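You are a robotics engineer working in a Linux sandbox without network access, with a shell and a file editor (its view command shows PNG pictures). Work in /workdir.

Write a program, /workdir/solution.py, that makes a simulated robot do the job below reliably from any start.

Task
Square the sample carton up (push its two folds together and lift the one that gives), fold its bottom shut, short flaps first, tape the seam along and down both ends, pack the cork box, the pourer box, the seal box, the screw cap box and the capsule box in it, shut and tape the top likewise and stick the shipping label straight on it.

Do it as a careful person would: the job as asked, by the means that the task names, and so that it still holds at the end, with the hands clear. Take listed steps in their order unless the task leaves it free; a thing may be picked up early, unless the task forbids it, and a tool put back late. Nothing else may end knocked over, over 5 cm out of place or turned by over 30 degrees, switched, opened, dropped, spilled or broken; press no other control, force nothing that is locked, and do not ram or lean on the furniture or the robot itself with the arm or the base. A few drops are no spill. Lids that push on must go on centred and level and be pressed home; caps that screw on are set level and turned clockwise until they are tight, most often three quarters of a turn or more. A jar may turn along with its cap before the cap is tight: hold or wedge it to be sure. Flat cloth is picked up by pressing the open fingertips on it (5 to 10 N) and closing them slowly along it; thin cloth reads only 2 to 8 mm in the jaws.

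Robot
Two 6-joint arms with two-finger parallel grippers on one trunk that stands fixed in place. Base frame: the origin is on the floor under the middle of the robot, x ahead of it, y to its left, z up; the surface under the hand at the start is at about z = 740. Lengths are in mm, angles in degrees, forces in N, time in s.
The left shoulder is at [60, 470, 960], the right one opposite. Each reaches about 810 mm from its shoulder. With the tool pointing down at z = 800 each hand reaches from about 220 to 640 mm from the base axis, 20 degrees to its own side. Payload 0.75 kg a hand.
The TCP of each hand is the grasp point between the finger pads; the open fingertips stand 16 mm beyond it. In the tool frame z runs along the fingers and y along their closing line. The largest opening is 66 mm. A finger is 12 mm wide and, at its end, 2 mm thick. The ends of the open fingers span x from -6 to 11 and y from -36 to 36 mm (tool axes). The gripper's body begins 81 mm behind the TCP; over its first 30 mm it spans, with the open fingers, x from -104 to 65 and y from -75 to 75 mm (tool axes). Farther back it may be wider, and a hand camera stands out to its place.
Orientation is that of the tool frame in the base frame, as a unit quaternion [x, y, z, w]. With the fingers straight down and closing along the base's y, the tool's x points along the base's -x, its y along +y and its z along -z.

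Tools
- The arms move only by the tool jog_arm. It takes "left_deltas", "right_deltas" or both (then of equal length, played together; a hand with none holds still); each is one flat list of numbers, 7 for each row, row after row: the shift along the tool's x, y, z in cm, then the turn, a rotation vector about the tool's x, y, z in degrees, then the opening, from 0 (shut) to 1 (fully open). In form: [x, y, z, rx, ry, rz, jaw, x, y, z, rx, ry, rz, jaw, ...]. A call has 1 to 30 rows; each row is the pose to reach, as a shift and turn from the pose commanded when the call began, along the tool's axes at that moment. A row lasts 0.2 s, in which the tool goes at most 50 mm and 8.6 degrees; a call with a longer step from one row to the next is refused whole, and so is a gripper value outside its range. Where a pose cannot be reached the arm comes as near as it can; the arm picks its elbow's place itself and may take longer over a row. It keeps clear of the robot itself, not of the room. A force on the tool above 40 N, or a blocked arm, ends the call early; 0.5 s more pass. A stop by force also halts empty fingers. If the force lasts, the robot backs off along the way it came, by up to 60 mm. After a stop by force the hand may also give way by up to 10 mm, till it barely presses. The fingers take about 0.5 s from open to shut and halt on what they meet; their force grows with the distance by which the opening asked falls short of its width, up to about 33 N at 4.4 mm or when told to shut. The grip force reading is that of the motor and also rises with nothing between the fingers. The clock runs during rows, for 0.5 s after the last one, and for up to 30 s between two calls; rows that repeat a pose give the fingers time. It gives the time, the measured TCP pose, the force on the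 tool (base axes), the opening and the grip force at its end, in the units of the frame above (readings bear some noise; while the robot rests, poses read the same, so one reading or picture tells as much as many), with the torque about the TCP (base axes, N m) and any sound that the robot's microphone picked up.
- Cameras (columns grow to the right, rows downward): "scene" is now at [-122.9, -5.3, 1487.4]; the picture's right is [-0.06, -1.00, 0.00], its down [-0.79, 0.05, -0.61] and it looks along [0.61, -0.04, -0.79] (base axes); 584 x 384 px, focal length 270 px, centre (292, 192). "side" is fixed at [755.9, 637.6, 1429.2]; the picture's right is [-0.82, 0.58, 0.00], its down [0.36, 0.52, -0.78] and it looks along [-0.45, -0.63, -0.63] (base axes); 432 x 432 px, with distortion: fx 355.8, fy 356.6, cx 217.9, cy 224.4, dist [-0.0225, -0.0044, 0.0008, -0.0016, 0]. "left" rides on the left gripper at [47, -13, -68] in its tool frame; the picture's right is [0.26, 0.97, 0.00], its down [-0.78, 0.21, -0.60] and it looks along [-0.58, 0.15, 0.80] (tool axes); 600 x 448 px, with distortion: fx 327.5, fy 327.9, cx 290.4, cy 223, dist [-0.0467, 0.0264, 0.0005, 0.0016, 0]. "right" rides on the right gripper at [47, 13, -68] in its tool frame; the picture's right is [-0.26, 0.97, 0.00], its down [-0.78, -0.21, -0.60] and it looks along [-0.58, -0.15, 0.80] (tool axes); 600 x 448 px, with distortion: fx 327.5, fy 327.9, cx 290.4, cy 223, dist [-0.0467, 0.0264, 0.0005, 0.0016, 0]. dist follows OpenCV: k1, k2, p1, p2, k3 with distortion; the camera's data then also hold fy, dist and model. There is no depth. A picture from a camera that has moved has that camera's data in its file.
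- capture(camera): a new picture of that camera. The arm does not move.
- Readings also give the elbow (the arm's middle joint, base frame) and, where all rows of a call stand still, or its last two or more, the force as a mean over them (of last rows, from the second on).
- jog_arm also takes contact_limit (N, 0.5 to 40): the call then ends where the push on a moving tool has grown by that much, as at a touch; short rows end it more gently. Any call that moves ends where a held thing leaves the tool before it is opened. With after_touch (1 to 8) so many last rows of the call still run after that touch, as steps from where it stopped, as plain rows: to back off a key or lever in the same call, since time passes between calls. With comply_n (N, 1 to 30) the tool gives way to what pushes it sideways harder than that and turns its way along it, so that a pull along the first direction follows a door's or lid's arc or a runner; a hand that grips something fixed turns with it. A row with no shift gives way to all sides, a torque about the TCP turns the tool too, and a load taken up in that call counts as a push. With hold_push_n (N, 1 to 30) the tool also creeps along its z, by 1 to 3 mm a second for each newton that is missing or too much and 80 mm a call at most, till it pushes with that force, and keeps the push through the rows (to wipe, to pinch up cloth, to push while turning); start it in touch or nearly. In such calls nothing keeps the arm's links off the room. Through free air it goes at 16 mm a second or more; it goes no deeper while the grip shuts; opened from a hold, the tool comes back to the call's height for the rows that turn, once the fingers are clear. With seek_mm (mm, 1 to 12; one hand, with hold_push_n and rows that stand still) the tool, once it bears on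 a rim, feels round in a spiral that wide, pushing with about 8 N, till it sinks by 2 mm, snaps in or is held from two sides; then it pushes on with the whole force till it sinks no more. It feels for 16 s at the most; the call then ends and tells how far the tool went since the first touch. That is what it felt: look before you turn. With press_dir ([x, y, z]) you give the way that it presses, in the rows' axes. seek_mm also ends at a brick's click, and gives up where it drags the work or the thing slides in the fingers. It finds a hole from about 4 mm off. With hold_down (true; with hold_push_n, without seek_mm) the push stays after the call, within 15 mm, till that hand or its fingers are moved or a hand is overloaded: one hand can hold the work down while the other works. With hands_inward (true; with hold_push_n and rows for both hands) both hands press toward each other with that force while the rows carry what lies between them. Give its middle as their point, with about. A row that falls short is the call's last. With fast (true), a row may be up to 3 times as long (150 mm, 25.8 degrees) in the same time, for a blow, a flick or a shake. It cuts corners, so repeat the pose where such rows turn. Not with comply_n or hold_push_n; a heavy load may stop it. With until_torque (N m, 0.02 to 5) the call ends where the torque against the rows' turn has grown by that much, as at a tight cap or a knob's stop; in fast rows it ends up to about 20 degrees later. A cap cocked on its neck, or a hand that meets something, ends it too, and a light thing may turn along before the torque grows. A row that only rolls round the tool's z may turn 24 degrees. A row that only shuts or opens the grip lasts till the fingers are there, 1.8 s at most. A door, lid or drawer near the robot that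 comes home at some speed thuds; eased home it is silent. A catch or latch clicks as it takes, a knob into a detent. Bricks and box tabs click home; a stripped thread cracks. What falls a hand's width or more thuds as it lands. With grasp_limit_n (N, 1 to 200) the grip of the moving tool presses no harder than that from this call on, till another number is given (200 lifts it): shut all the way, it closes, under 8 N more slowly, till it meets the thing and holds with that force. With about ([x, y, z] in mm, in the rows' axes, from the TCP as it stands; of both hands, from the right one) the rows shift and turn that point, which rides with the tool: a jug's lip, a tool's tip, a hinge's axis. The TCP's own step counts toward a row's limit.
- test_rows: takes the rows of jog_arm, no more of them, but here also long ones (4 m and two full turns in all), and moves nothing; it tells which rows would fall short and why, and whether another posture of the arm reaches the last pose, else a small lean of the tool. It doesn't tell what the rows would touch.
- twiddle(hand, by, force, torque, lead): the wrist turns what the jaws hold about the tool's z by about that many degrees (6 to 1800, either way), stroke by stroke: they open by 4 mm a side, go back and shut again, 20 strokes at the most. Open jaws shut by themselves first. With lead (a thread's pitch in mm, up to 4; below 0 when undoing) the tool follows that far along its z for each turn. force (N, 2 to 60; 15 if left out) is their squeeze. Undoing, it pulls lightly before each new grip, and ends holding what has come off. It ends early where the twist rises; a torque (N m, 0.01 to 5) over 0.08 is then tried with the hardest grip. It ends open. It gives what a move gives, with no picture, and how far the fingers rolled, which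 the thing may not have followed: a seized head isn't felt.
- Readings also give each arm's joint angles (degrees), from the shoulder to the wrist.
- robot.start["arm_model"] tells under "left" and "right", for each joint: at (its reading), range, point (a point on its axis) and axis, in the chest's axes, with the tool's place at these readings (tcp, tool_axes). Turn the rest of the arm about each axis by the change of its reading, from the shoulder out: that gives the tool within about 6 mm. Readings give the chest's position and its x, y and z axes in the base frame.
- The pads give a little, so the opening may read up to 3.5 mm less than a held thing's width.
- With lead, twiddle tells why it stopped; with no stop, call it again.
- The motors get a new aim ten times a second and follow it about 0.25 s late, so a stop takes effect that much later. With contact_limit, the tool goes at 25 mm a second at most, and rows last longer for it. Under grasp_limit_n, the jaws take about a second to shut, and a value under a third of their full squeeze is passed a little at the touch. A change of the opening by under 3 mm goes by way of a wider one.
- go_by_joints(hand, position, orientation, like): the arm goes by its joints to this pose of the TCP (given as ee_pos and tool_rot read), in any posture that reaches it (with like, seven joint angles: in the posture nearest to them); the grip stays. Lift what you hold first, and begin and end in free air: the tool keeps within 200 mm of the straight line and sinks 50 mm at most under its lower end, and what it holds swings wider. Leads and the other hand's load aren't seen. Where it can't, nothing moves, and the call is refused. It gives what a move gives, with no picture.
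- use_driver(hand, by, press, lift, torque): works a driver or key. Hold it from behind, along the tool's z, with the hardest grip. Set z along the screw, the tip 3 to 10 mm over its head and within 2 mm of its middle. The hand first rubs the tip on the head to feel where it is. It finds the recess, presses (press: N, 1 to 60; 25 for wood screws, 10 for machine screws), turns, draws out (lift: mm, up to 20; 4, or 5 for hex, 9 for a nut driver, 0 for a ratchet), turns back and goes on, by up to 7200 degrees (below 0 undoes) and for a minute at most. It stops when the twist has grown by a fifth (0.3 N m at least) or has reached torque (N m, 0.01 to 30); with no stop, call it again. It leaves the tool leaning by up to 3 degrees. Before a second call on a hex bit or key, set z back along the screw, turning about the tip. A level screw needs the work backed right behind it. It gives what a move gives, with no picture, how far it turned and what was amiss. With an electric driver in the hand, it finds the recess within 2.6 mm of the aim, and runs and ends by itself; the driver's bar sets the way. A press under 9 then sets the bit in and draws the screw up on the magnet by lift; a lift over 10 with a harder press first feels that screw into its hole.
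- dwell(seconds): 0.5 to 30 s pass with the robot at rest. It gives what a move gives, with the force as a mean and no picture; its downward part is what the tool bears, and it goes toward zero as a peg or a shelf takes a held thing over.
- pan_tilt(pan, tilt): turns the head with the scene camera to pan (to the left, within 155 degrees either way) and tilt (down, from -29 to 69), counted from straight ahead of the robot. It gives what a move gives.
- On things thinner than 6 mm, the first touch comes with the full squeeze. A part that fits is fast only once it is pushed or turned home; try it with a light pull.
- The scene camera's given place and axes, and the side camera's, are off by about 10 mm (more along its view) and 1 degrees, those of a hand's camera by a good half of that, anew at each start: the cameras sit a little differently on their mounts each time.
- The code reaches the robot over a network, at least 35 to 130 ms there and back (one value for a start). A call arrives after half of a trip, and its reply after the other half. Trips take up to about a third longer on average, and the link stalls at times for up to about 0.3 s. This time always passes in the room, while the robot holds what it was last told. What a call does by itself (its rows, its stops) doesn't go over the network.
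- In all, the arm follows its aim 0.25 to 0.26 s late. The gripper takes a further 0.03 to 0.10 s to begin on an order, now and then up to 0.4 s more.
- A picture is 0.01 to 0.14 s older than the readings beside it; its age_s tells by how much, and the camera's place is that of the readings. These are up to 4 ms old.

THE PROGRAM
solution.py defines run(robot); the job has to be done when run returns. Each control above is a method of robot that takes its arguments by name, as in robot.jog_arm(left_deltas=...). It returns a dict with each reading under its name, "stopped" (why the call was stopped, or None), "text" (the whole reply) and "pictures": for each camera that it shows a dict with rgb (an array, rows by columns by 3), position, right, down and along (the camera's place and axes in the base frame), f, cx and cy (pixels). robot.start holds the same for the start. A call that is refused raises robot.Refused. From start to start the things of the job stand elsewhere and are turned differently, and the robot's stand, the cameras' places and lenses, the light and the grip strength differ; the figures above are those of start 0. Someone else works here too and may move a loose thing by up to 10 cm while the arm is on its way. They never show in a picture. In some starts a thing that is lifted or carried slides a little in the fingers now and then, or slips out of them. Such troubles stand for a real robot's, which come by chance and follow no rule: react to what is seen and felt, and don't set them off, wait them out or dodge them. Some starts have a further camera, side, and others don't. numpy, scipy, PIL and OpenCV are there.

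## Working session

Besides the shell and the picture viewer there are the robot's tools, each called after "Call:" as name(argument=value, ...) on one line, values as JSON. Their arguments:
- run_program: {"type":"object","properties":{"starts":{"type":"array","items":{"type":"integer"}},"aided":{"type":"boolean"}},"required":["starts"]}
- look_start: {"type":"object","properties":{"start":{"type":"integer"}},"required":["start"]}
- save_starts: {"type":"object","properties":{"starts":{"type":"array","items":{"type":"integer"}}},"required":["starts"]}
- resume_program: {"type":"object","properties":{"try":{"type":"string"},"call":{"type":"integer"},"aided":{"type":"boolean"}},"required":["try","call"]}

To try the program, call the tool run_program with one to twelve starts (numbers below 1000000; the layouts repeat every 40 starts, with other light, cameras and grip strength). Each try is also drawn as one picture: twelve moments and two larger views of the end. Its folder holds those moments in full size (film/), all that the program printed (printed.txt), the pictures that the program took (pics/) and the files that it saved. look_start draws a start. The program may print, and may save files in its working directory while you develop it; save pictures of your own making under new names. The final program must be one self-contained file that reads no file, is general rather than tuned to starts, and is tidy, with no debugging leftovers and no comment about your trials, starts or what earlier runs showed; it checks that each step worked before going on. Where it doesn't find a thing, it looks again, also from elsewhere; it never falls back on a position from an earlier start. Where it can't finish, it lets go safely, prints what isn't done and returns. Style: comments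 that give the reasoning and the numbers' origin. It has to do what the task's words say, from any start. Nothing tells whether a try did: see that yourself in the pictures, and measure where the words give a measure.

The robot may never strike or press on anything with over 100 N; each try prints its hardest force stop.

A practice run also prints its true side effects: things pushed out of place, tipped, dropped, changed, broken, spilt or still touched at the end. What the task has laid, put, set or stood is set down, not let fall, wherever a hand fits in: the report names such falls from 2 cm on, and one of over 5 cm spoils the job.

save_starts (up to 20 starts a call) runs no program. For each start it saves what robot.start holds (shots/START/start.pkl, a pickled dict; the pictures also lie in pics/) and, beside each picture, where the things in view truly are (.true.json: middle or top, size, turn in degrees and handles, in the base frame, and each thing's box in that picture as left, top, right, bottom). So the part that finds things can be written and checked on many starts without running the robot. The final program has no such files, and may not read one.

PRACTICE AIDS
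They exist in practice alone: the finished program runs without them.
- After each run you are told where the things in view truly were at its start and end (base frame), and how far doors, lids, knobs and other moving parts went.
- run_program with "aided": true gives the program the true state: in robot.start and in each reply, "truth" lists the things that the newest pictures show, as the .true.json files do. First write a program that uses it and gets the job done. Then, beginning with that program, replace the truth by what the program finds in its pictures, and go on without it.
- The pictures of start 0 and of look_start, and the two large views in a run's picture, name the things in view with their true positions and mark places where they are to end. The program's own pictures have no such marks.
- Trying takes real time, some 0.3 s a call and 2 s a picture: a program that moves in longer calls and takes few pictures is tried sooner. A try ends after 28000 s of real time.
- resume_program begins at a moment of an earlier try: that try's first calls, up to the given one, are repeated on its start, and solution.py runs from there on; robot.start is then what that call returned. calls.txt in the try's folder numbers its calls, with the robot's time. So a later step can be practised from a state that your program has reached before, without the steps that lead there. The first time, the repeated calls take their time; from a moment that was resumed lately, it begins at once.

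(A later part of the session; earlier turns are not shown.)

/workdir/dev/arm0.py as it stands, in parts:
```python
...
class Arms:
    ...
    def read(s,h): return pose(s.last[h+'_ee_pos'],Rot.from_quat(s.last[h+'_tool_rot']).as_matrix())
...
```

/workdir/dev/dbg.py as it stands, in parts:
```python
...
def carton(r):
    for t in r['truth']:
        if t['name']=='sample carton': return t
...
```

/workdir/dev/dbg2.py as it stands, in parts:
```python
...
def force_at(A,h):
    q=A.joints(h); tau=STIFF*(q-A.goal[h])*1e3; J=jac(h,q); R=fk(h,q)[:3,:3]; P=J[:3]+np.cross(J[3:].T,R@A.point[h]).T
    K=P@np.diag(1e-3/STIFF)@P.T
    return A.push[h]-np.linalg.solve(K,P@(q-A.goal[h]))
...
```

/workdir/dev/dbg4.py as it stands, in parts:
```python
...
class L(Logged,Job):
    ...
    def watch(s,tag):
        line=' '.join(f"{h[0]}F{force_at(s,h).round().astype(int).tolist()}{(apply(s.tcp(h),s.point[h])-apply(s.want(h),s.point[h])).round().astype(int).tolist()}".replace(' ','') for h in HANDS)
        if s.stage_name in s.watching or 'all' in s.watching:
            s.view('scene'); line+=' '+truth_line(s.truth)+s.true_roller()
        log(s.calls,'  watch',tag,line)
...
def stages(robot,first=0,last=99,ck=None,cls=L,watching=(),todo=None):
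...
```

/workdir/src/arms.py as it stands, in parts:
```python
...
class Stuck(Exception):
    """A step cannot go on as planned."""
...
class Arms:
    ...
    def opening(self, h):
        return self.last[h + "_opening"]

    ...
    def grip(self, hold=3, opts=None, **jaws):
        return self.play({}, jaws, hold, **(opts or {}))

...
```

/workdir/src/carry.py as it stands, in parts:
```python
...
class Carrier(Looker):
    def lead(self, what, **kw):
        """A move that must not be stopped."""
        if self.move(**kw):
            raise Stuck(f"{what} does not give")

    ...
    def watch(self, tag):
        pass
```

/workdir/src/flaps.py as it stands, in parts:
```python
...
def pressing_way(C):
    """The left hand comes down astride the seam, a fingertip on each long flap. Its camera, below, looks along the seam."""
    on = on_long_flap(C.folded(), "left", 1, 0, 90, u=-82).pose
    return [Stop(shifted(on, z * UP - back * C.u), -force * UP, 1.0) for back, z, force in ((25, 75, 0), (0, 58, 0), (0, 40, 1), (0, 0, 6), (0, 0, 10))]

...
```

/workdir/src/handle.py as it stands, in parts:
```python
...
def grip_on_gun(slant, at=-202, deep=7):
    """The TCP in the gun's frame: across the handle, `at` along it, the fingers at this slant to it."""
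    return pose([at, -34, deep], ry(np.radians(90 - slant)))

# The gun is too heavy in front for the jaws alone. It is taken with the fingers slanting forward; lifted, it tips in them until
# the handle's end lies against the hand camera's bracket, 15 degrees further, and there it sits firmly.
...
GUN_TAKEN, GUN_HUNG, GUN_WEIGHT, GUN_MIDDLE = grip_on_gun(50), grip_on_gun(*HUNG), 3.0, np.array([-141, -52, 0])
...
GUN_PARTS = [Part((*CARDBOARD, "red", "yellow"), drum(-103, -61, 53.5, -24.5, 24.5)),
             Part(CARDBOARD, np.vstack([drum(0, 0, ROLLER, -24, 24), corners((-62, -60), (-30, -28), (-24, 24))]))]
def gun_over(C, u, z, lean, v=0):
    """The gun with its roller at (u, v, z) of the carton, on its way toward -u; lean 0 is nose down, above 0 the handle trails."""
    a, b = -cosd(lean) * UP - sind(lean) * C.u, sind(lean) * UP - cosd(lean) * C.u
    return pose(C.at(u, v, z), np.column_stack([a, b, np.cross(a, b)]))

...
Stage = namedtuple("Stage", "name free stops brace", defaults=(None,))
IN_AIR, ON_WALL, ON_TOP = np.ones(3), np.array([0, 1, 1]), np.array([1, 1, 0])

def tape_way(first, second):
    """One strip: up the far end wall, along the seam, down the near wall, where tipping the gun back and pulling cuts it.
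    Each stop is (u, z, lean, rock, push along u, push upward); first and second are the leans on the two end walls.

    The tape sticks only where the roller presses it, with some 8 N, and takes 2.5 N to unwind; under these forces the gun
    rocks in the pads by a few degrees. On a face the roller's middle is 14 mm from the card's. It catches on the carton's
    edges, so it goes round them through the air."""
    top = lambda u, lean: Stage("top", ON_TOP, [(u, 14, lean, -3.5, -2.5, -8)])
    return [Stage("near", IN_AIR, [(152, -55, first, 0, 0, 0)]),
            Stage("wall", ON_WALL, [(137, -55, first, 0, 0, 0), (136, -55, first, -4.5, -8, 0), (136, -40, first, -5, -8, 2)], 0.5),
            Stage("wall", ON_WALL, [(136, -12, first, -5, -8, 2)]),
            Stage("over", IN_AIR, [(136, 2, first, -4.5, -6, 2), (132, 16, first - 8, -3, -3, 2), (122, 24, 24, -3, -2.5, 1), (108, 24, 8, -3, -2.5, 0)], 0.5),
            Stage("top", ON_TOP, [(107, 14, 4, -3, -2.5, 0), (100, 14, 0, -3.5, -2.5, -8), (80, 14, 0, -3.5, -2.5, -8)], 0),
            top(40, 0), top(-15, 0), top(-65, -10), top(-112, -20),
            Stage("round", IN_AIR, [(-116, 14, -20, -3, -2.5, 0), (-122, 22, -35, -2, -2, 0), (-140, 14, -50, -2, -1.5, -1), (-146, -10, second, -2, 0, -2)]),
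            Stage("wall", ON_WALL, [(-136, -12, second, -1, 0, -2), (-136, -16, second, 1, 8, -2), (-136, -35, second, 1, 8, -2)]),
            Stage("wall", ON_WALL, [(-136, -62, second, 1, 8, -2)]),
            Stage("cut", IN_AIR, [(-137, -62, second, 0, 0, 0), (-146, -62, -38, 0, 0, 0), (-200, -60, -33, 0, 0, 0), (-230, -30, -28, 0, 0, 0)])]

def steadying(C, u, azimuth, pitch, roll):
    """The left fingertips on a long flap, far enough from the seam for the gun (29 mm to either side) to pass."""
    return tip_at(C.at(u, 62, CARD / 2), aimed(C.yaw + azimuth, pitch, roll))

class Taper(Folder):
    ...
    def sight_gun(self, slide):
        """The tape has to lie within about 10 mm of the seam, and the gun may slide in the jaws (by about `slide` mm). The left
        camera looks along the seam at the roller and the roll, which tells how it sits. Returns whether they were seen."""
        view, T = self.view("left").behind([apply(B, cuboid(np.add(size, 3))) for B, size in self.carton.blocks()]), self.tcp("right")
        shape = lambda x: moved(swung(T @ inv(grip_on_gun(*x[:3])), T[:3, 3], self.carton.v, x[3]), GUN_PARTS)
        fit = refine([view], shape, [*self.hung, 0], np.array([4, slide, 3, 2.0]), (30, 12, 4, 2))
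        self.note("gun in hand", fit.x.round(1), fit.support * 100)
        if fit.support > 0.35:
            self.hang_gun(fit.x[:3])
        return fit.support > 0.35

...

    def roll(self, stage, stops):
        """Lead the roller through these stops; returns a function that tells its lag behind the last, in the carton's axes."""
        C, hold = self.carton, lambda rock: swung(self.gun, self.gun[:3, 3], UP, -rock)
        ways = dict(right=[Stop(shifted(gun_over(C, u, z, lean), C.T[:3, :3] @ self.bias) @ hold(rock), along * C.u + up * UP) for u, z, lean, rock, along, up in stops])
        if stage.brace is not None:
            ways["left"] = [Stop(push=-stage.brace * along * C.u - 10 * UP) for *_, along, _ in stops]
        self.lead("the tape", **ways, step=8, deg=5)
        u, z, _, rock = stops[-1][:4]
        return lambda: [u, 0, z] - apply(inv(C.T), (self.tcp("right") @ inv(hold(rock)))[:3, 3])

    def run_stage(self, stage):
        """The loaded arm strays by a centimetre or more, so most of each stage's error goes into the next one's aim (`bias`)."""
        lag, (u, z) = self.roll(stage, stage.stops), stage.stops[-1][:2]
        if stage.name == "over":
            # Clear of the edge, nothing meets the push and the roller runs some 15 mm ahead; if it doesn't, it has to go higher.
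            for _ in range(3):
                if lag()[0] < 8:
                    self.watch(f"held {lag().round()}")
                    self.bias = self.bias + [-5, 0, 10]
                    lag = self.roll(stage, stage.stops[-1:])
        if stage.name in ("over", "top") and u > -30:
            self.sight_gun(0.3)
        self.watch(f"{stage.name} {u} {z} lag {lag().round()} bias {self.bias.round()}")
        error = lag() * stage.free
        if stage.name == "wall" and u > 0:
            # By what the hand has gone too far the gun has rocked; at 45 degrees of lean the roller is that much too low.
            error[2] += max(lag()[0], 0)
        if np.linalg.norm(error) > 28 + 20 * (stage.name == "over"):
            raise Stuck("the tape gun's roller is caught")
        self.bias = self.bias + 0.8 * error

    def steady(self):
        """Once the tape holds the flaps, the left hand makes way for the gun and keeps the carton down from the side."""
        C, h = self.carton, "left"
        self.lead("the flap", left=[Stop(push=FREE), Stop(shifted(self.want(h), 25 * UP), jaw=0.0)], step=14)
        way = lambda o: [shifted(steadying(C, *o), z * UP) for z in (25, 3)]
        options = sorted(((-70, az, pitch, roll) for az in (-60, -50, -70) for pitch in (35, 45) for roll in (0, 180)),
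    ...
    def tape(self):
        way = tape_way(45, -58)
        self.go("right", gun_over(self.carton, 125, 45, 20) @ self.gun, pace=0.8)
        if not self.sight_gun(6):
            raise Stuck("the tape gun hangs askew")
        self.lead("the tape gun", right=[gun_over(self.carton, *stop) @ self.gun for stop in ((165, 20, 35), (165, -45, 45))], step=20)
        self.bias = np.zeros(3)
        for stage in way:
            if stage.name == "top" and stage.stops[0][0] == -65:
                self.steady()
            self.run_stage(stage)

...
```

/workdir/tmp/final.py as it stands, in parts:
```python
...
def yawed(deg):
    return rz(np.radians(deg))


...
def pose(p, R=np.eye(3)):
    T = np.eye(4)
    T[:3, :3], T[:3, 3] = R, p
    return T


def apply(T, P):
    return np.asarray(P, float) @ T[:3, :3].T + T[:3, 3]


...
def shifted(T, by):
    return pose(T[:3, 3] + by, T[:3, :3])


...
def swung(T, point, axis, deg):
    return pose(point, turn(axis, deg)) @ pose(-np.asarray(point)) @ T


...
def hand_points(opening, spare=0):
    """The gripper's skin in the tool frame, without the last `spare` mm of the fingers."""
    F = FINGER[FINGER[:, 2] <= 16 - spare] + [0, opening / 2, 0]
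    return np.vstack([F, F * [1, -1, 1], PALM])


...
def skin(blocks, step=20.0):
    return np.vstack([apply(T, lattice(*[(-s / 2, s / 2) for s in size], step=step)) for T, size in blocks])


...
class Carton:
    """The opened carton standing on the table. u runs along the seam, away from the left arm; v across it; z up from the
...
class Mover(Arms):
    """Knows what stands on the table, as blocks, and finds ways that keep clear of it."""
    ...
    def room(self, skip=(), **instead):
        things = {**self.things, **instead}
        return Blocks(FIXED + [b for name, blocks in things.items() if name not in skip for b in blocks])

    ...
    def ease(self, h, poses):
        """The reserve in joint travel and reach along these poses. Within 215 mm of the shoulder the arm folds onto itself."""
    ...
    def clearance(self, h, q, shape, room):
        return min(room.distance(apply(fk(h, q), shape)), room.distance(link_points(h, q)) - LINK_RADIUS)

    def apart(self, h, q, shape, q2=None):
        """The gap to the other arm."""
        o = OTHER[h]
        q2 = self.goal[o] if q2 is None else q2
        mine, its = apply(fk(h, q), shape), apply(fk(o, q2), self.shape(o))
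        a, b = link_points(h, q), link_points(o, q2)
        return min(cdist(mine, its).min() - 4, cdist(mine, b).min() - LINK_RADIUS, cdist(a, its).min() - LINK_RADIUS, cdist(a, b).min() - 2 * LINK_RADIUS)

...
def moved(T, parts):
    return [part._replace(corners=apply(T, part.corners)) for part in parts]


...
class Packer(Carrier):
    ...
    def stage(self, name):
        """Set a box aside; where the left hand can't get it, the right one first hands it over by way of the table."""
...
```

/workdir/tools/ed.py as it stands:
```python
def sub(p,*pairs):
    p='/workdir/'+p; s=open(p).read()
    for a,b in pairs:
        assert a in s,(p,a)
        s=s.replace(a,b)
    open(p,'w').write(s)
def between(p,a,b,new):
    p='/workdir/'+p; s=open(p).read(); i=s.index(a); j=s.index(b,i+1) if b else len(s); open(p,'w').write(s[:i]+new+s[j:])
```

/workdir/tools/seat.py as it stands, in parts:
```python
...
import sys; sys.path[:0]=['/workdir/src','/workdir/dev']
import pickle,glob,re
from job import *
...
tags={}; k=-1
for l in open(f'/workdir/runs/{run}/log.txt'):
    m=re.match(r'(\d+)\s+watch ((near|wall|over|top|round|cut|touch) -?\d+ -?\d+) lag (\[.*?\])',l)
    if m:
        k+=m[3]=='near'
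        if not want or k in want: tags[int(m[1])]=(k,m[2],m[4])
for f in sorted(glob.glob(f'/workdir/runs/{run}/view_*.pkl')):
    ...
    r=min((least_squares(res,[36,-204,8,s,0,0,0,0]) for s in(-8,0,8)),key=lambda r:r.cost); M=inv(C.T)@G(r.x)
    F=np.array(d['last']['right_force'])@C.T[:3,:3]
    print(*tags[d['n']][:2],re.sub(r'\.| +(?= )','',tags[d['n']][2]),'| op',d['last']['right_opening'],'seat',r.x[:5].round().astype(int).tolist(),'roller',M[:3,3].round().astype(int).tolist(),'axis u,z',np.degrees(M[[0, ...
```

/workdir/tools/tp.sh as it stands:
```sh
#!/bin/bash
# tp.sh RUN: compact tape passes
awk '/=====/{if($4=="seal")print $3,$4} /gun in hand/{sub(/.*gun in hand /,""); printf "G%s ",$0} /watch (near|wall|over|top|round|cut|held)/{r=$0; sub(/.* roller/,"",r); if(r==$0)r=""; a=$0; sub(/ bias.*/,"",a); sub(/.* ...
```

```bash
cd /workdir && export OMP_NUM_THREADS=1 OPENBLAS_NUM_THREADS=1 && cp -r src src_090
python - <<'E'
import sys; sys.path.insert(0,'tools')
from ed import *
between('src/handle.py','def tape_way','def steadying','''def tape_way(first, second):
    """One strip: up the far end wall, along the seam, down the near wall, where tipping the gun back and pulling cuts it.
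    Each stop is (u, z, lean, rock, push along u, push upward); first and second are the leans on the two end walls.

    The tape sticks only where the roller presses it. The pads are narrow, so that push rocks the gun about the fingers' axis
    and pries them apart: the wrist rolls against that (`rock`), and on top the gun leans so that the push passes through
    the grip. On a face the roller's middle is 14 mm from the card's. It catches on the carton's edges, so it goes round
    them through the air."""
    up, top, down = (first, -6, -PUSH[0], 0), (0, 0, -PUSH[1]), (second, 6, PUSH[2], 0)
    return [Stage("near", IN_AIR, [(152, -58, first, 0, 0, 0)]),
            Stage("touch", ON_WALL, [(137, -58, first, 0, 0, 0), (136, -58, *up)], 0.5),
            Stage("wall", ON_WALL, [(136, -38, *up)]),
            Stage("wall", ON_WALL, [(136, -12, *up)]),
            Stage("over", IN_AIR, [(136, 4, first, -6, -3, 0), (132, 18, first - 8, -5, -1, 0), (116, 27, 20, -2, 0, 0), (92, 27, -2, 0, 0, 0)], 0.5),
            Stage("top", ON_TOP, [(97, 14, -8, 0, 0, 0), (94, 14, -12, *top), (70, 14, -12, *top)], 0),
            *(Stage("top", ON_TOP, [(u, 14, lean, *top)]) for u, lean in ((25, -12), (-25, -12), (-75, -16), (-114, -20))),
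            Stage("round", IN_AIR, [(-118, 14, -20, 0, 0, 0), (-128, 22, -35, 0, 0, 0), (-146, 10, -50, 0, 0, 0), (-150, -18, second, 0, 0, 0)]),
            Stage("touch", ON_WALL, [(-137, -20, second, 0, 0, 0), (-136, -20, *down)]),
            Stage("wall", ON_WALL, [(-136, -45, *down)]),
            Stage("wall", ON_WALL, [(-136, -74, *down)]),
            Stage("cut", IN_AIR, [(-139, -74, second, 0, 0, 0), (-152, -70, -38, 0, 0, 0), (-215, -66, -33, 0, 0, 0), (-245, -36, -28, 0, 0, 0)])]

''')
sub('src/handle.py',
('IN_AIR, ON_WALL, ON_TOP = np.ones(3), np.array([0, 1, 1]), np.array([1, 1, 0])\n','IN_AIR, ON_WALL, ON_TOP = np.ones(3), np.array([0, 1, 1]), np.array([1, 1, 0])\nPUSH = [3.5, 5.5, 3.0]\n'),
('moved(swung(T @ inv(grip_on_gun(*x[:3])), T[:3, 3], self.carton.v, x[3]), GUN_PARTS)','moved(T @ inv(rocked(grip_on_gun(*x[:3]), x[3])), GUN_PARTS)'),
('np.array([4, slide, 3, 2.0])','np.array([4, slide, 3, 3.0])'),
('# The gun is too heavy in front','''def rocked(grip, rock):
    """The same once the gun has rocked by that angle about the fingers' axis."""
    return grip @ pose([0, 0, 0], yawed(-rock))

# The gun is too heavy in front'''),
)
between('src/handle.py','    def roll(self','    def steady','''    def roll(self, stage, stops):
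        """Lead the roller through these stops; returns a function that tells its lag behind the last, in the carton's axes."""
        C = self.carton
        ways = dict(right=[Stop(shifted(gun_over(C, u, z, lean), C.T[:3, :3] @ self.bias) @ rocked(self.gun, rock), along * C.u + up * UP)
                           for u, z, lean, rock, along, up in stops])
        if stage.brace is not None:
            ways["left"] = [Stop(push=-stage.brace * along * C.u - 10 * UP) for *_, along, _ in stops]
        self.lead("the tape", **ways, step=8, deg=5)
        u, z, _, rock = stops[-1][:4]
        return lambda: [u, 0, z] - apply(inv(C.T), (self.tcp("right") @ inv(rocked(self.gun, rock)))[:3, 3])

    def run_stage(self, stage):
        """The loaded arm strays by a centimetre or more, so most of each stage's error goes into the next one's aim (`bias`)."""
        lag, (u, z) = self.roll(stage, stage.stops), stage.stops[-1][:2]
        pried = lambda: self.opening("right") - self.handle_width
        for _ in range(3):
            if stage.name == "touch" and pried() < PRIED:
                # The jaws just begin to give when the roller presses as hard as this grip allows.
                self.watch(f"more {lag().round()}")
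                self.bias = self.bias + [-4 * np.sign(u), 0, 0] + 0.5 * lag() * stage.free
            elif stage.name == "over" and (pried() > 1.4 or lag()[0] < -9):
                # It is still held at the carton's edge and has to go higher.
                self.watch(f"held {lag().round()}")
                self.bias = self.bias + [-5, 0, 10]
            else:
                break
            lag = self.roll(stage, stage.stops[-1:])
        if stage.name in ("over", "top") and u > -30:
            self.sight_gun(0.3)
        self.watch(f"{stage.name} {u} {z} lag {lag().round()} bias {self.bias.round()}")
        error = lag() * stage.free
        if np.linalg.norm(error) > 28 + 20 * (stage.name == "over"):
            raise Stuck("the tape gun's roller is caught")
        self.bias = self.bias + 0.8 * error

''')
sub('src/handle.py',
('PUSH = [3.5, 5.5, 3.0]\n','PUSH, PRIED = [3.5, 5.5, 3.0], 0.5\n'),
('self.bias = np.zeros(3)\n','self.bias, self.handle_width = np.zeros(3), self.opening("right")\n'),
('stage.stops[0][0] == -65','stage.stops[0][0] == -75'))
E
cat > tmp/k1.py <<'E'
import sys; sys.path[:0]=['/workdir/src','/workdir/dev']
from job import *
import handle
A=Mover.__new__(Mover); A.offset={h:np.zeros(6) for h in HANDS}; A.held={h:np.zeros((0,3)) for h in HANDS}; A.jaw=dict(left=1.,right=.33); A.things={}
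gun=np.vstack([hand_points(22), apply(inv(GUN_HUNG), skin(GUN, 20))])
for rim in (BOTTOM_UP,UPRIGHT):
    C=Carton(366,-200,-48,rim); ql=ik('left',pressing_way(C)[-1].pose); q2=ik('left',steadying(C,-70,-60,35,0)); out=[]
    for st in tape_way(45,-58):
        for s in st.stops:
            T=gun_over(C,*s[:3])@rocked(GUN_HUNG,s[3]); q=ik('right',T)
            out.append(f"{s[0]},{s[1]}: e{A.ease('right',[T]):.0f} a{A.apart('right',q,gun,ql if s[0]>-30 else q2):.0f} c{A.clearance('right',q,gun,A.room()):.0f}")
    print(' | '.join(out))
E
python tmp/k1.py
```

```text
152,-58: e21 a221 c57 | 137,-58: e28 a207 c60 | 136,-58: e29 a194 c60 | 136,-38: e25 a190 c61 | 136,-12: e20 a187 c62 | 136,4: e16 a188 c62 | 132,18: e21 a184 c69 | 116,27: e39 a172 c79 | 92,27: e59 a147 c84 | 97,14: e58 a119 c84 | 94,14: e56 a101 c84 | 70,14: e57 a84 c84 | 25,14: e58 a56 c84 | -25,14: e61 a26 c84 | -75,14: e55 a17 c84 | -114,14: e49 a12 c83 | -118,14: e49 a12 c83 | -128,22: e36 a17 c77 | -146,10: e18 a20 c66 | -150,-18: e16 a28 c58 | -137,-20: e23 a21 c61 | -136,-20: e23 a14 c61 | -136,-45: e28 a20 c60 | -136,-74: e31 a22 c58 | -139,-74: e30 a28 c58 | -152,-70: e43 a17 c69 | -215,-66: e31 a39 c34 | -245,-36: e17 a47 c49
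152,-58: e25 a221 c22 | 137,-58: e28 a207 c22 | 136,-58: e28 a194 c26 | 136,-38: e30 a190 c46 | 136,-12: e32 a187 c58 | 136,4: e33 a188 c59 | 132,18: e42 a184 c67 | 116,27: e56 a172 c79 | 92,27: e47 a147 c84 | 97,14: e42 a119 c84 | 94,14: e40 a101 c84 | 70,14: e41 a84 c84 | 25,14: e43 a56 c84 | -25,14: e46 a26 c84 | -75,14: e53 a17 c84 | -114,14: e60 a12 c83 | -118,14: e60 a12 c83 | -128,22: e47 a17 c77 | -146,10: e35 a20 c64 | -150,-18: e28 a28 c42 | -137,-20: e30 a21 c50 | -136,-20: e30 a14 c56 | -136,-45: e28 a20 c47 | -136,-74: e25 a22 c25 | -139,-74: e25 a28 c18 | -152,-70: e44 a17 c25 | -215,-66: e41 a39 c6 | -245,-36: e41 a47 c-0
```

```bash
cd /workdir && python - <<'E'
import sys; sys.path.insert(0,'tools')
from ed import *
sub('src/handle.py',('(-152, -70, -38, 0, 0, 0), (-215, -66, -33, 0, 0, 0), (-245, -36, -28, 0, 0, 0)','(-148, -70, -38, 0, 0, 0), (-200, -60, -33, 0, 0, 0), (-230, -30, -28, 0, 0, 0)'))
E
grep -n " 43[4-7]\.[0-9] s" runs/090_start55/calls.txt; sed -i 's/(near|wall|over|top|round|cut|touch)/(near|wall|over|top|round|cut|touch)/' tools/seat.py; sed -i 's/watch (near|wall|over|top|round|cut|held)/watch (near|wall|over [0-9]|top|round|cut|held|touch|more)/' tools/tp.sh
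cat > solution.py <<'E'
import sys; sys.path.insert(0,'/workdir/dev')
from dbg4 import *
def run(robot): stages(robot,4,4,'090_start55_s3',watching=('all',))
E
```

```text
249:249 435.9 s jog_arm
250:250 436.0 s capture
251:251 436.2 s capture
252:252 436.4 s capture
253:253 436.6 s capture
```

Call:
resume_program(try="090_start55", call=253, aided=true)

```text
start 55: the program ran to its end; ended at 1063 s after 350 calls; force stops 0; side effects: none; picture: runs/091_start55/film.png
truly, at the start (base frame, mm): sample carton middle [395.0, -215.0, 742.0], turned -90.0 degrees; cork box middle [273.0, 47.0, 759.0], turned 51.0 degrees; sample carton inside top [350.0, -215.0, 828.0], turned -90.0 degrees; pourer box middle [455.0, -35.0, 760.0], turned -47.0 degrees; seal box middle [552.0, 141.0, 757.0], turned 94.0 degrees; screw cap box middle [360.0, 204.0, 758.0], turned -101.0 degrees; capsule box middle [430.0, 110.0, 760.0], turned 4.0 degrees; shipping label middle [555.0, 10.0, 815.0], turned -90.0 degrees; sample carton left wall middle [395.0, -180.0, 749.0], turned to 2.0 degrees (shut 90.0, open 0.0); sample carton back wall middle [395.0, -385.0, 752.0], turned to 178.0 degrees (shut 90.0, open 0.0); sample carton front bottom flap middle [301.0, -215.0, 742.0], turned to 0.0 degrees (shut 90.0, open 0.0); sample carton left bottom flap middle [305.0, -180.0, 749.0], turned to 0.0 degrees (shut 90.0, open 0.0); sample carton front top flap middle [489.0, -215.0, 742.0], turned to 0.0 degrees (shut 90.0, open 0.0); sample carton left top flap middle [485.0, -180.0, 749.0], turned to 0.0 degrees (shut 90.0, open 0.0); sample carton back bottom flap middle [301.0, -385.0, 752.0], turned to 0.0 degrees (shut 90.0, open 0.0); sample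 carton back top flap middle [489.0, -385.0, 752.0], turned to 0.0 degrees (shut 90.0, open 0.0)
truly, at the end (base frame, mm): sample carton middle [302.0, -270.0, 876.0], turned -48.0 degrees; cork box middle [504.0, 299.0, 759.0], turned 90.0 degrees; sample carton inside top [367.0, -212.0, 921.0], turned -48.0 degrees; pourer box middle [273.0, 292.0, 760.0], turned -151.0 degrees; seal box middle [552.0, 141.0, 757.0], turned 94.0 degrees; screw cap box middle [360.0, 204.0, 758.0], turned -101.0 degrees; capsule box middle [409.0, 317.0, 760.0], turned 0.0 degrees; shipping label middle [555.0, 10.0, 815.0], turned -90.0 degrees; sample carton right bottom flap middle [420.0, -271.0, 923.0], turned to 90.0 degrees (shut 90.0, open 0.0); sample carton right wall middle [448.0, -304.0, 876.0], turned to 89.3 degrees (shut 90.0, open 0.0); sample carton front bottom flap middle [334.0, -241.0, 927.0], turned to 90.1 degrees (shut 90.0, open 0.0); sample carton back bottom flap middle [400.0, -185.0, 927.0], turned to 90.3 degrees (shut 90.0, open 0.0); sample carton right top flap middle [448.0, -304.0, 787.0], turned to -0.0 degrees (shut 90.0, open 0.0); sample carton left bottom flap middle [315.0, -155.0, 923.0], turned to 90.0 degrees (shut 90.0, open 0.0); sample carton left wall middle [286.0, -122.0, 876.0], turned to 89.3 degrees (shut 90.0, open 0.0); sample carton back wall middle [433.0, -156.0, 876.0], turned to 90.7 degrees (shut 90.0, open 0.0)
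truly, parts that move: sample carton left wall turns from 90 (shut) to 0 (open) degrees: 2 at the start, 2 to 126.2 on the way, 89.3 at the end; sample carton back wall turns from 90 (shut) to 0 (open) degrees: 178 at the start, 53.8 to 178 on the way, 90.7 at the end; sample carton front bottom flap turns from 90 (shut) to 0 (open) degrees: 0 at the start, -1.8 to 90.3 on the way, 90.1 at the end; sample carton left bottom flap turns from 90 (shut) to 0 (open) degrees: 0 at the start, 0 to 113.8 on the way, 90 at the end; sample carton front top flap turns from 90 (shut) to 0 (open) degrees: 0 at the start, -0.3 to 2.2 on the way, 1.5 at the end; sample carton left top flap turns from 90 (shut) to 0 (open) degrees: 0 at the start, 0 to 0 on the way, 0 at the end; sample carton back bottom flap turns from 90 (shut) to 0 (open) degrees: 0 at the start, -2.2 to 90.3 on the way, 90.3 at the end; sample carton back top flap turns from 90 (shut) to 0 (open) degrees: 0 at the start, -1.1 to 1.7 on the way, -0.7 at the end
Trying again, as the tape does not take on the left end and the right end.
Trying again, as the tape does not take on the left end and the right end.
Trying again, as the tape does not take on the left end.
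FAILED seal Stuck('the tape does not take on the left end')
```

```bash
cd /workdir && export OMP_NUM_THREADS=1 OPENBLAS_NUM_THREADS=1 && grep "tape \(left\|right\) end\|tape seam" runs/091_start55/log.txt | cut -c1-130; grep -c "watch more" runs/091_start55/log.txt; python tools/seat.py 091_start55 0 1 | sed 's/ cost.*//'
```

```text
335 v34 tape seam [21, 21, 22, 21, 21, 21, 22, 21, 21, 21, 22, 21, 22, 22, 22, 23, 23, 21, 22, 22, 22, 18, 4] None
335 v34 tape left end [2, 0, 0, 0, 0, 0, 0, 0, 0] None
335 v34 tape right end [0, 0, 0, 0, 0, 0, 0, -1, 0] None
346 v38 tape seam [21, 21, 21, 20, 21, 20, 20, 20, 20, 20, 21, 21, 21, 21, 21, 21, 21, 22, 21, 22, 22, 18, 5] None
346 v38 tape left end [0, 0, 0, 0, 0, 0, 0, 0, 0] None
346 v38 tape right end [0, 0, 0, 0, 1, 0, 0, 0, 0] None
422 v73 tape seam [21, 20, 20, 20, 20, 20, 20, 20, 20, 21, 20, 21, 20, 20, 21, 21, 21, 21, 21, 21, 21, 18, 6] None
422 v73 tape left end [1, 0, 0, 0, 1, 0, 0, 0, 0] None
422 v73 tape right end [0, -1, 0, 0, 0, 0, -1, 0, 0] None
433 v77 tape seam [21, 20, 20, 21, 21, 20, 20, 21, 20, 21, 21, 21, 21, 20, 21, 21, 22, 21, 21, 21, 21, 17, 4] None
433 v77 tape left end [0, 0, 0, 0, 0, 0, 0, 0, 0] None
433 v77 tape right end [0, 0, 0, 1, 0, 1, -1, 0, 0] None
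514 v114 tape seam [21, 21, 21, 20, 21, 20, 20, 21, 21, 22, 22, 22, 22, 21, 22, 22, 22, 22, 21, 21, 21, 21, 23] None
514 v114 tape left end [1, 0, 0, 0, 1, 0, 0, 0, 0] None
514 v114 tape right end [8, 6, 8, 7, 2, 0, 0, 0, 0] None
525 v118 tape seam [20, 21, 20, 20, 20, 20, 21, 20, 20, 21, 21, 21, 21, 21, 21, 21, 20, 21, 21, 21, 21, 21, 22] None
525 v118 tape left end [0, 0, 0, 0, 0, 0, 0, 0, 0] None
525 v118 tape right end [14, 14, 15, 15, 11, 0, 0, 0, 0] None
601 v153 tape seam [20, 20, 20, 20, 20, 20, 20, 20, 20, 20, 20, 21, 21, 21, 21, 21, 21, 21, 21, 21, 21, 21, 23] None
601 v153 tape left end [1, 0, 0, 0, 0, 0, 0, 0, 0] None
601 v153 tape right end [14, 16, 14, 16, 1, 0, 0, 0, 0] None
0
0 near 152 -58 [1 4 4] | op 21.8 seat [36, -208, 13, 1, -1] roller [149, -7, -57] axis u,z [-1, -1]
0 touch 136 -58 [-0 2 -1] | op 22.6 seat [36, -208, 13, -4, 2] roller [135, -6, -54] axis u,z [1, -3]
0 wall 136 -38 [ 2 -2 -4] | op 23.2 seat [37, -209, 13, -11, -1] roller [136, -10, -38] axis u,z [-5, 2]
0 wall 136 -12 [ 3 1 -1] | op 23.2 seat [37, -208, 13, -11, -1] roller [136, -12, -15] axis u,z [-5, 2]
0 over 92 27 [1 0 2] | op 21.8 seat [36, -211, 13, 1, 0] roller [87, -1, 26] axis u,z [1, -1]
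0 top 70 14 [-12 2 -2] | op 21.8 seat [36, -212, 13, 0, 0] roller [78, -4, 16] axis u,z [0, -1]
0 top 25 14 [-6 -2 -2] | op 21.8 seat [37, -212, 12, 0, 0] roller [28, 1, 16] axis u,z [-1, -2]
0 top -25 14 [-0 -4 -1] | op 21.8 seat [37, -212, 12, 0, 0] roller [-27, 3, 16] axis u,z [-1, -1]
0 top -75 14 [-0 -1 -1] | op 21.8 seat [37, -212, 12, -2, 0] roller [-74, 0, 16] axis u,z [-1, -2]
0 top -114 14 [ 3 1 -0] | op 21.8 seat [37, -212, 12, -1, 0] roller [-115, -1, 15] axis u,z [-1, -2]
0 round -150 -18 [11 -1 -3] | op 21.8 seat [36, -213, 11, 1, -1] roller [-167, 4, -19] axis u,z [1, 0]
0 touch -136 -20 [1 6 3] | op 22.4 seat [35, -213, 11, 12, 1] roller [-143, 6, -27] axis u,z [3, 4]
0 wall -136 -45 [ 0 1 -1] | op 22.4 seat [35, -213, 11, 12, 1] roller [-143, 11, -48] axis u,z [2, 4]
0 wall -136 -74 [-0 -0 -1] | op 22.4 seat [35, -213, 11, 11, 1] roller [-143, 12, -78] axis u,z [2, 4]
0 cut -230 -30 [ 4 -4 1] | op 22.6 seat [36, -212, 11, 5, -2] roller [-254, 10, -36] axis u,z [3, 1]
1 near 152 -58 [ 2 -0 -2] | op 21.8 seat [39, -203, 11, 0, 0] roller [149, -3, -53] axis u,z [-1, 1]
1 touch 136 -58 [-1 0 -1] | op 22.8 seat [40, -204, 12, -7, -1] roller [135, -7, -55] axis u,z [-2, 1]
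1 wall 136 -38 [ 1 1 -2] | op 22.8 seat [40, -204, 12, -8, 0] roller [135, -8, -37] axis u,z [-2, 2]
1 wall 136 -12 [ 1 0 -0] | op 22.8 seat [40, -204, 12, -8, 0] roller [136, -7, -14] axis u,z [-3, 2]
1 over 92 27 [-1 -6 2] | op 21.8 seat [38, -207, 12, 0, 0] roller [89, 4, 24] axis u,z [0, 2]
1 top 70 14 [-12 8 -3] | op 21.8 seat [38, -207, 11, 1, 0] roller [77, -11, 16] axis u,z [-1, 0]
1 top 25 14 [-6 2 -2] | op 22.0 seat [39, -207, 11, -1, 0] roller [31, -5, 16] axis u,z [-1, -2]
1 top -25 14 [-2 -4 -2] | op 22.0 seat [39, -207, 11, 2, 2] roller [-24, 6, 15] axis u,z [1, 0]
1 top -75 14 [ 1 -1 -1] | op 22.0 seat [39, -207, 11, -2, 1] roller [-73, -1, 16] axis u,z [-2, -1]
1 top -114 14 [2 1 0] | op 22.4 seat [39, -207, 11, -2, 1] roller [-111, -2, 15] axis u,z [-2, -2]
1 round -150 -18 [12 -1 -1] | op 21.6 seat [39, -208, 10, 1, -1] roller [-166, 0, -20] axis u,z [0, 0]
1 touch -136 -20 [1 5 2] | op 22.8 seat [37, -209, 10, 11, 1] roller [-143, 7, -28] axis u,z [1, 4]
1 wall -136 -45 [-0 2 -1] | op 22.8 seat [37, -209, 10, 12, 1] roller [-142, 11, -52] axis u,z [1, 4]
1 wall -136 -74 [-0 -0 -0] | op 22.8 seat [37, -209, 10, 12, 1] roller [-142, 12, -81] axis u,z [1, 4]
1 cut -230 -30 [ 2 -3 -1] | op 22.8 seat [37, -208, 10, 6, -3] roller [-252, 11, -36] axis u,z [2, 2]
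```

```bash
cd /workdir && export OMP_NUM_THREADS=1 OPENBLAS_NUM_THREADS=1 && sed -n '/^def force_at/,$p' dev/dbg2.py && python - <<'E'
import re
s=open('tools/seat.py').read()
s=s.replace("tags[int(m[1])]=(k,m[2],m[4])","tags[int(m[1])]=(k,m[2],m[4],re.search(r'rF\\[(.*?)\\]',l)[1])")
s=s.replace("F=np.array(d['last']['right_force'])@C.T[:3,:3]","F=np.array(eval(tags[d['n']][3]))@C.T[:3,:3]\n    if os.environ.get('ONLY') and not re.match(os.environ['ONLY'],tags[d['n']][1]): continue")
s=s.replace("'cost %.0f'%r.cost","'F',F.round(1).tolist()").replace("import pickle,glob,re","import pickle,glob,re,os")
open('tools/seat.py','w').write(s)
s=open('dev/dbg4.py').read()
s=s.replace("force_at(s,h).round().astype(int).tolist()","force_at(s,h).round(1).tolist()")
open('dev/dbg4.py','w').write(s)
E
export ONLY='wall|touch'; python tools/seat.py 091_start55 1 2 3; echo; for r in 110 52 54; do python tools/seat.py 090_start$r; done; echo; python tools/seat.py 090_start55 2 3
```

```text
def force_at(A,h):
    q=A.joints(h); tau=STIFF*(q-A.goal[h])*1e3; J=jac(h,q); R=fk(h,q)[:3,:3]; P=J[:3]+np.cross(J[3:].T,R@A.point[h]).T
    K=P@np.diag(1e-3/STIFF)@P.T
    return A.push[h]-np.linalg.solve(K,P@(q-A.goal[h]))
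MOUNT={'left':pose([47,-13,-68],Rot.from_matrix(np.array([[.26,.97,0],[-.78,.21,-.6],[-.58,.15,.8]]).T).as_matrix()),'right':pose([47,13,-68],Rot.from_matrix(np.array([[-.26,.97,0],[-.78,-.21,-.6],[-.58,-.15,.8]]).T).as_matrix())}
def peek(A,h,target,az,els=(20,35,50),ds=(200,160,260),daz=(0,20,-20,40,-40)):
    def T(o):
        a,e,d,roll=o; R=aimed(az+a,e,roll)@rz(np.pi/2); return pose(np.asarray(target)-d*R[:,2],R)@inv(MOUNT[h])
    room=A.room(); sh=A.shape(h)
    o=A.choose('peek',[(a,e,d,r) for a in daz for e in els for d in ds for r in (0,180,90,-90)],lambda o,f:A.rate(h,[T(o)],sh,room,f,A.goal[OTHER[h]]),20)
    A.go(h,T(o)); return shot(A,h)
def true_boxes(A,truth):
    for t in truth:
        if t['name'].endswith(' box'): A.put(t['name'][:-4],pose(t['centre'],yawed(t['yaw'])))
def box_line(A,truth,names=None):
    C=A.carton; out=[]
    for t in truth:
        n=t['name'][:-4]
        if t['name'].endswith(' box') and (names is None or n in names): out.append(f"{n} {(apply(inv(C.T),t['centre'])+[0,0,C.rim]).round().astype(int).tolist()} y{wrap(t['yaw']-C.yaw,180):.0f} t{t['tilt']}")
    return '; '.join(out)
def standing_carton(truth):
    t=[t for t in truth if t['name']=='sample carton'][0]; up=t['centre'][2]<835; p=parts(truth)
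    c=np.array(t['centre'])+yawed(t['yaw'])[:,1]*(-86.5 if up else 86.5); end='top' if up else 'bottom'
    names=['left','right']+(['back','front'] if up else ['front','back'])
    return Carton(c[0],c[1],t['yaw'],UPRIGHT if up else BOTTOM_UP,[p.get(f'{n} {end} flap',{}).get('now',-0.4) for n in names]),t
def stand(A,tag,cam='scene'):
    r=shot(A,cam,tag); C,t=standing_carton(r['truth'])
    print(A.calls,tag,*[f"{h[0]}F{force_at(A,h).round().astype(int).tolist()}".replace(' ','') for h in HANDS],f"c({C.x:.0f},{C.y:.0f}) yaw {C.yaw:.0f} tilt {t['tilt']}",np.round(C.flaps).astype(int).tolist())
    return C,r
def true_gun(A,truth):
    from handle import lying,GUN
    t=[t for t in truth if 'gun' in t['name']][0]; G=lying(*t['centre'][:2],t['yaw'])@pose([142,52,0]); A.things['gun']=[(G@T,s) for T,s in GUN]; return G
def roller(A,tag):
    C,r=stand(A,tag); P=apply(inv(C.T),(A.tcp('right')@inv(A.gun))[:3,3]); W=apply(inv(C.T),(A.want('right')@inv(A.gun))[:3,3])
    print('      roller',P.round(),'want',W.round(),(force_at(A,'right')@C.T[:3,:3]).round(1),gun_state(A,r,A.gun)[:26],A.opening('right'))
1 touch 136 -58 [-1 0 -1] | op 22.8 seat [40, -204, 12, -7, -1] roller [135, -7, -55] axis u,z [-2, 1] F [-3.6, 0.5, -1.0]
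1 wall 136 -38 [ 1 1 -2] | op 22.8 seat [40, -204, 12, -8, 0] roller [135, -8, -37] axis u,z [-2, 2] F [-4.3, 1.2, -2.0]
1 wall 136 -12 [ 1 0 -0] | op 22.8 seat [40, -204, 12, -8, 0] roller [136, -7, -14] axis u,z [-3, 2] F [-3.6, 0.5, -1.0]
1 touch -136 -20 [1 5 2] | op 22.8 seat [37, -209, 10, 11, 1] roller [-143, 7, -28] axis u,z [1, 4] F [2.7, 1.6, -1.0]
1 wall -136 -45 [-0 2 -1] | op 22.8 seat [37, -209, 10, 12, 1] roller [-142, 11, -52] axis u,z [1, 4] F [3.4, 2.3, -1.0]
1 wall -136 -74 [-0 -0 -0] | op 22.8 seat [37, -209, 10, 12, 1] roller [-142, 12, -81] axis u,z [1, 4] F [2.7, 1.6, -1.0]
2 touch 136 -58 [-1 3 1] | op 22.4 seat [36, -205, 10, -2, 1] roller [135, -7, -53] axis u,z [1, -3] F [-4.3, 1.2, 0.0]
2 wall 136 -38 [ 2 -1 -4] | op 22.6 seat [36, -205, 10, -3, 2] roller [134, -3, -29] axis u,z [1, -2] F [-4.3, 1.2, -1.0]
2 wall 136 -12 [ 3 -1 -2] | op 22.8 seat [36, -206, 11, -10, -1] roller [136, -10, -12] axis u,z [-5, 2] F [-4.3, 1.2, -1.0]
2 touch -136 -20 [2 4 2] | op 22.4 seat [33, -210, 9, 3, -4] roller [-142, -3, -25] axis u,z [-3, -4] F [2.8, 0.2, 0.0]
2 wall -136 -45 [ 1 2 -1] | op 22.6 seat [32, -209, 8, 12, 0] roller [-144, 10, -50] axis u,z [1, 5] F [2.1, 0.8, -1.0]
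2 wall -136 -74 [ 0 2 -1] | op 22.6 seat [33, -209, 9, 3, -4] roller [-141, -1, -76] axis u,z [-3, -4] F [2.7, 1.6, -1.0]
3 touch 136 -58 [ 0 1 -1] | op 22.6 seat [39, -203, 10, -3, 2] roller [134, -3, -52] axis u,z [0, -2] F [-3.6, 0.5, -1.0]
3 wall 136 -38 [ 2 1 -2] | op 22.6 seat [39, -203, 11, -9, -1] roller [136, -9, -37] axis u,z [-4, 2] F [-3.6, 0.5, -2.0]
3 wall 136 -12 [ 2 -1 -3] | op 22.6 seat [39, -203, 11, -8, -1] roller [135, -6, -8] axis u,z [-3, 1] F [-4.3, 1.2, -2.0]
3 touch -136 -20 [ 1 3 -0] | op 22.8 seat [36, -208, 9, 10, 0] roller [-143, 8, -25] axis u,z [0, 4] F [2.8, 0.2, -1.0]
3 wall -136 -45 [0 3 2] | op 22.8 seat [36, -208, 8, 11, -1] roller [-143, 8, -54] axis u,z [0, 4] F [2.1, 0.8, -1.0]
3 wall -136 -74 [-0 -0 -0] | op 22.8 seat [36, -207, 9, 11, 0] roller [-143, 13, -81] axis u,z [0, 5] F [2.1, 0.8, -1.0]

0 wall 136 -40 [ 1 3 -9] | op 23.4 seat [39, -204, 11, -6, 2] roller [135, -7, -30] axis u,z [-3, 4] F [-9.3, 1.7, -2.0]
0 wall 136 -12 [ 1 1 -4] | op 23.5 seat [39, -204, 11, -7, 2] roller [135, -6, -8] axis u,z [-3, 4] F [-10.0, 2.4, -2.0]
0 wall -136 -35 [-11 9 -3] | op 22.9 seat [37, -204, 10, 8, -2] roller [-140, -8, -47] axis u,z [5, 3] F [4.9, 0.9, -1.0]
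0 wall -136 -62 [-11 2 -0] | op 22.9 seat [37, -204, 10, 8, -2] roller [-140, 0, -76] axis u,z [5, 3] F [4.9, 0.9, -2.0]
1 wall 136 -40 [ 0 2 -9] | op 24.2 seat [38, -210, 11, -8, 2] roller [134, -8, -39] axis u,z [-4, 6] F [-9.2, 2.0, -1.0]
1 wall 136 -12 [ 1 1 -3] | op 24.2 seat [38, -209, 11, -9, 2] roller [135, -7, -18] axis u,z [-4, 6] F [-9.2, 2.0, -2.0]
1 wall -136 -35 [-8 6 -2] | op 23.3 seat [36, -208, 11, 6, -4] roller [-140, -2, -51] axis u,z [3, 2] F [7.1, 0.1, -1.0]
1 wall -136 -62 [-8 3 -3] | op 23.3 seat [35, -208, 11, 7, -4] roller [-140, 2, -78] axis u,z [3, 2] F [7.0, 1.5, -3.0]
0 wall 136 -40 [ 1 0 -10] | op 22.8 seat [32, -207, 9, -5, 2] roller [135, -2, -24] axis u,z [-2, 3] F [-9.3, 1.6, -1.0]
0 wall 136 -12 [ 1 1 -3] | op 22.8 seat [32, -208, 9, -4, 3] roller [134, -1, -2] axis u,z [-2, 2] F [-10.0, 2.2, -2.0]
0 wall -136 -35 [-8 9 -1] | op 22.4 seat [31, -208, 8, 7, -2] roller [-140, -1, -44] axis u,z [4, 2] F [5.6, 1.7, -1.0]
0 wall -136 -62 [-8 2 -0] | op 22.4 seat [32, -209, 7, 7, -2] roller [-140, 6, -74] axis u,z [4, 2] F [5.6, 1.7, -1.0]
1 wall 136 -40 [ 4 2 -10] | op 23.5 seat [43, -203, 13, -9, 1] roller [135, -1, -32] axis u,z [-4, 5] F [-7.1, 1.3, 0.0]
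1 wall 136 -12 [ 4 1 -7] | op 23.5 seat [43, -203, 13, -9, 1] roller [135, -2, -8] axis u,z [-5, 5] F [-7.1, 1.3, 0.0]
1 wall -136 -35 [-13 5 -6] | op 23.1 seat [48, -205, 13, 10, -1] roller [-143, -14, -47] axis u,z [9, 1] F [6.4, 0.8, -2.0]
1 wall -136 -62 [-12 3 1] | op 23.1 seat [48, -206, 13, 9, -2] roller [-143, -13, -81] axis u,z [8, 1] F [6.4, 0.8, -2.0]
0 wall 136 -40 [ 2 4 -6] | op 23.8 seat [38, -204, 7, -7, 2] roller [134, -11, -32] axis u,z [-2, 4] F [-7.8, 1.9, -1.0]
0 wall 136 -12 [ 2 1 -5] | op 23.8 seat [38, -204, 7, -7, 2] roller [134, -9, -6] axis u,z [-2, 4] F [-8.6, 2.5, -1.0]
0 wall -136 -35 [-12 5 -2] | op 22.7 seat [34, -211, 6, 6, -3] roller [-140, 4, -45] axis u,z [5, 2] F [4.9, 0.9, -1.0]
0 wall -136 -62 [-12 3 -1] | op 22.7 seat [34, -211, 6, 6, -3] roller [-140, 8, -74] axis u,z [5, 2] F [4.9, 0.9, -1.0]
1 wall 136 -40 [ 5 2 -9] | op 23.8 seat [38, -201, 6, -7, 2] roller [134, -10, -28] axis u,z [-5, 4] F [-8.0, 1.0, -1.0]
1 wall 136 -12 [ 5 4 -6] | op 23.8 seat [38, -201, 6, -7, 2] roller [135, -11, -4] axis u,z [-4, 3] F [-9.0, 3.0, -2.0]
1 wall -136 -35 [-11 10 1] | op 23.0 seat [35, -208, 5, 7, -3] roller [-140, -6, -49] axis u,z [4, 2] F [4.8, 1.4, 0.0]
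1 wall -136 -62 [-11 4 -2] | op 23.0 seat [34, -208, 5, 8, -2] roller [-139, 1, -72] axis u,z [4, 2] F [5.4, 2.2, -1.0]

2 wall 136 -40 [ 9 0 -13] | op 25.0 seat [38, -207, 12, -13, 0] roller [136, -20, -36] axis u,z [-11, 6] F [-6.5, 1.8, -1.0]
2 wall 136 -12 [ 10 -1 -14] | op 25.2 seat [39, -208, 12, -14, 0] roller [137, -22, -9] axis u,z [-12, 6] F [-7.2, 2.4, -2.0]
2 wall -136 -35 [-15 8 -4] | op 23.6 seat [42, -211, 12, 10, -2] roller [-142, -16, -50] axis u,z [9, 2] F [6.2, 2.5, -3.0]
2 wall -136 -62 [-15 2 0] | op 23.6 seat [42, -211, 12, 10, -2] roller [-142, -10, -81] axis u,z [9, 2] F [6.2, 2.5, -2.0]
3 wall 136 -40 [ 8 2 -13] | op 24.6 seat [43, -205, 12, -12, 1] roller [137, -18, -37] axis u,z [-10, 5] F [-7.1, 1.0, -2.0]
3 wall 136 -12 [ 9 1 -10] | op 24.8 seat [43, -205, 12, -13, 0] roller [136, -18, -13] axis u,z [-10, 6] F [-7.2, 2.4, -2.0]
3 wall -136 -35 [-13 9 -4] | op 23.6 seat [42, -210, 12, 11, -2] roller [-142, -15, -51] axis u,z [9, 3] F [5.6, 1.7, -2.0]
3 wall -136 -62 [-13 1 -0] | op 23.6 seat [42, -210, 12, 11, -2] roller [-143, -8, -83] axis u,z [9, 3] F [5.6, 1.7, -2.0]
```

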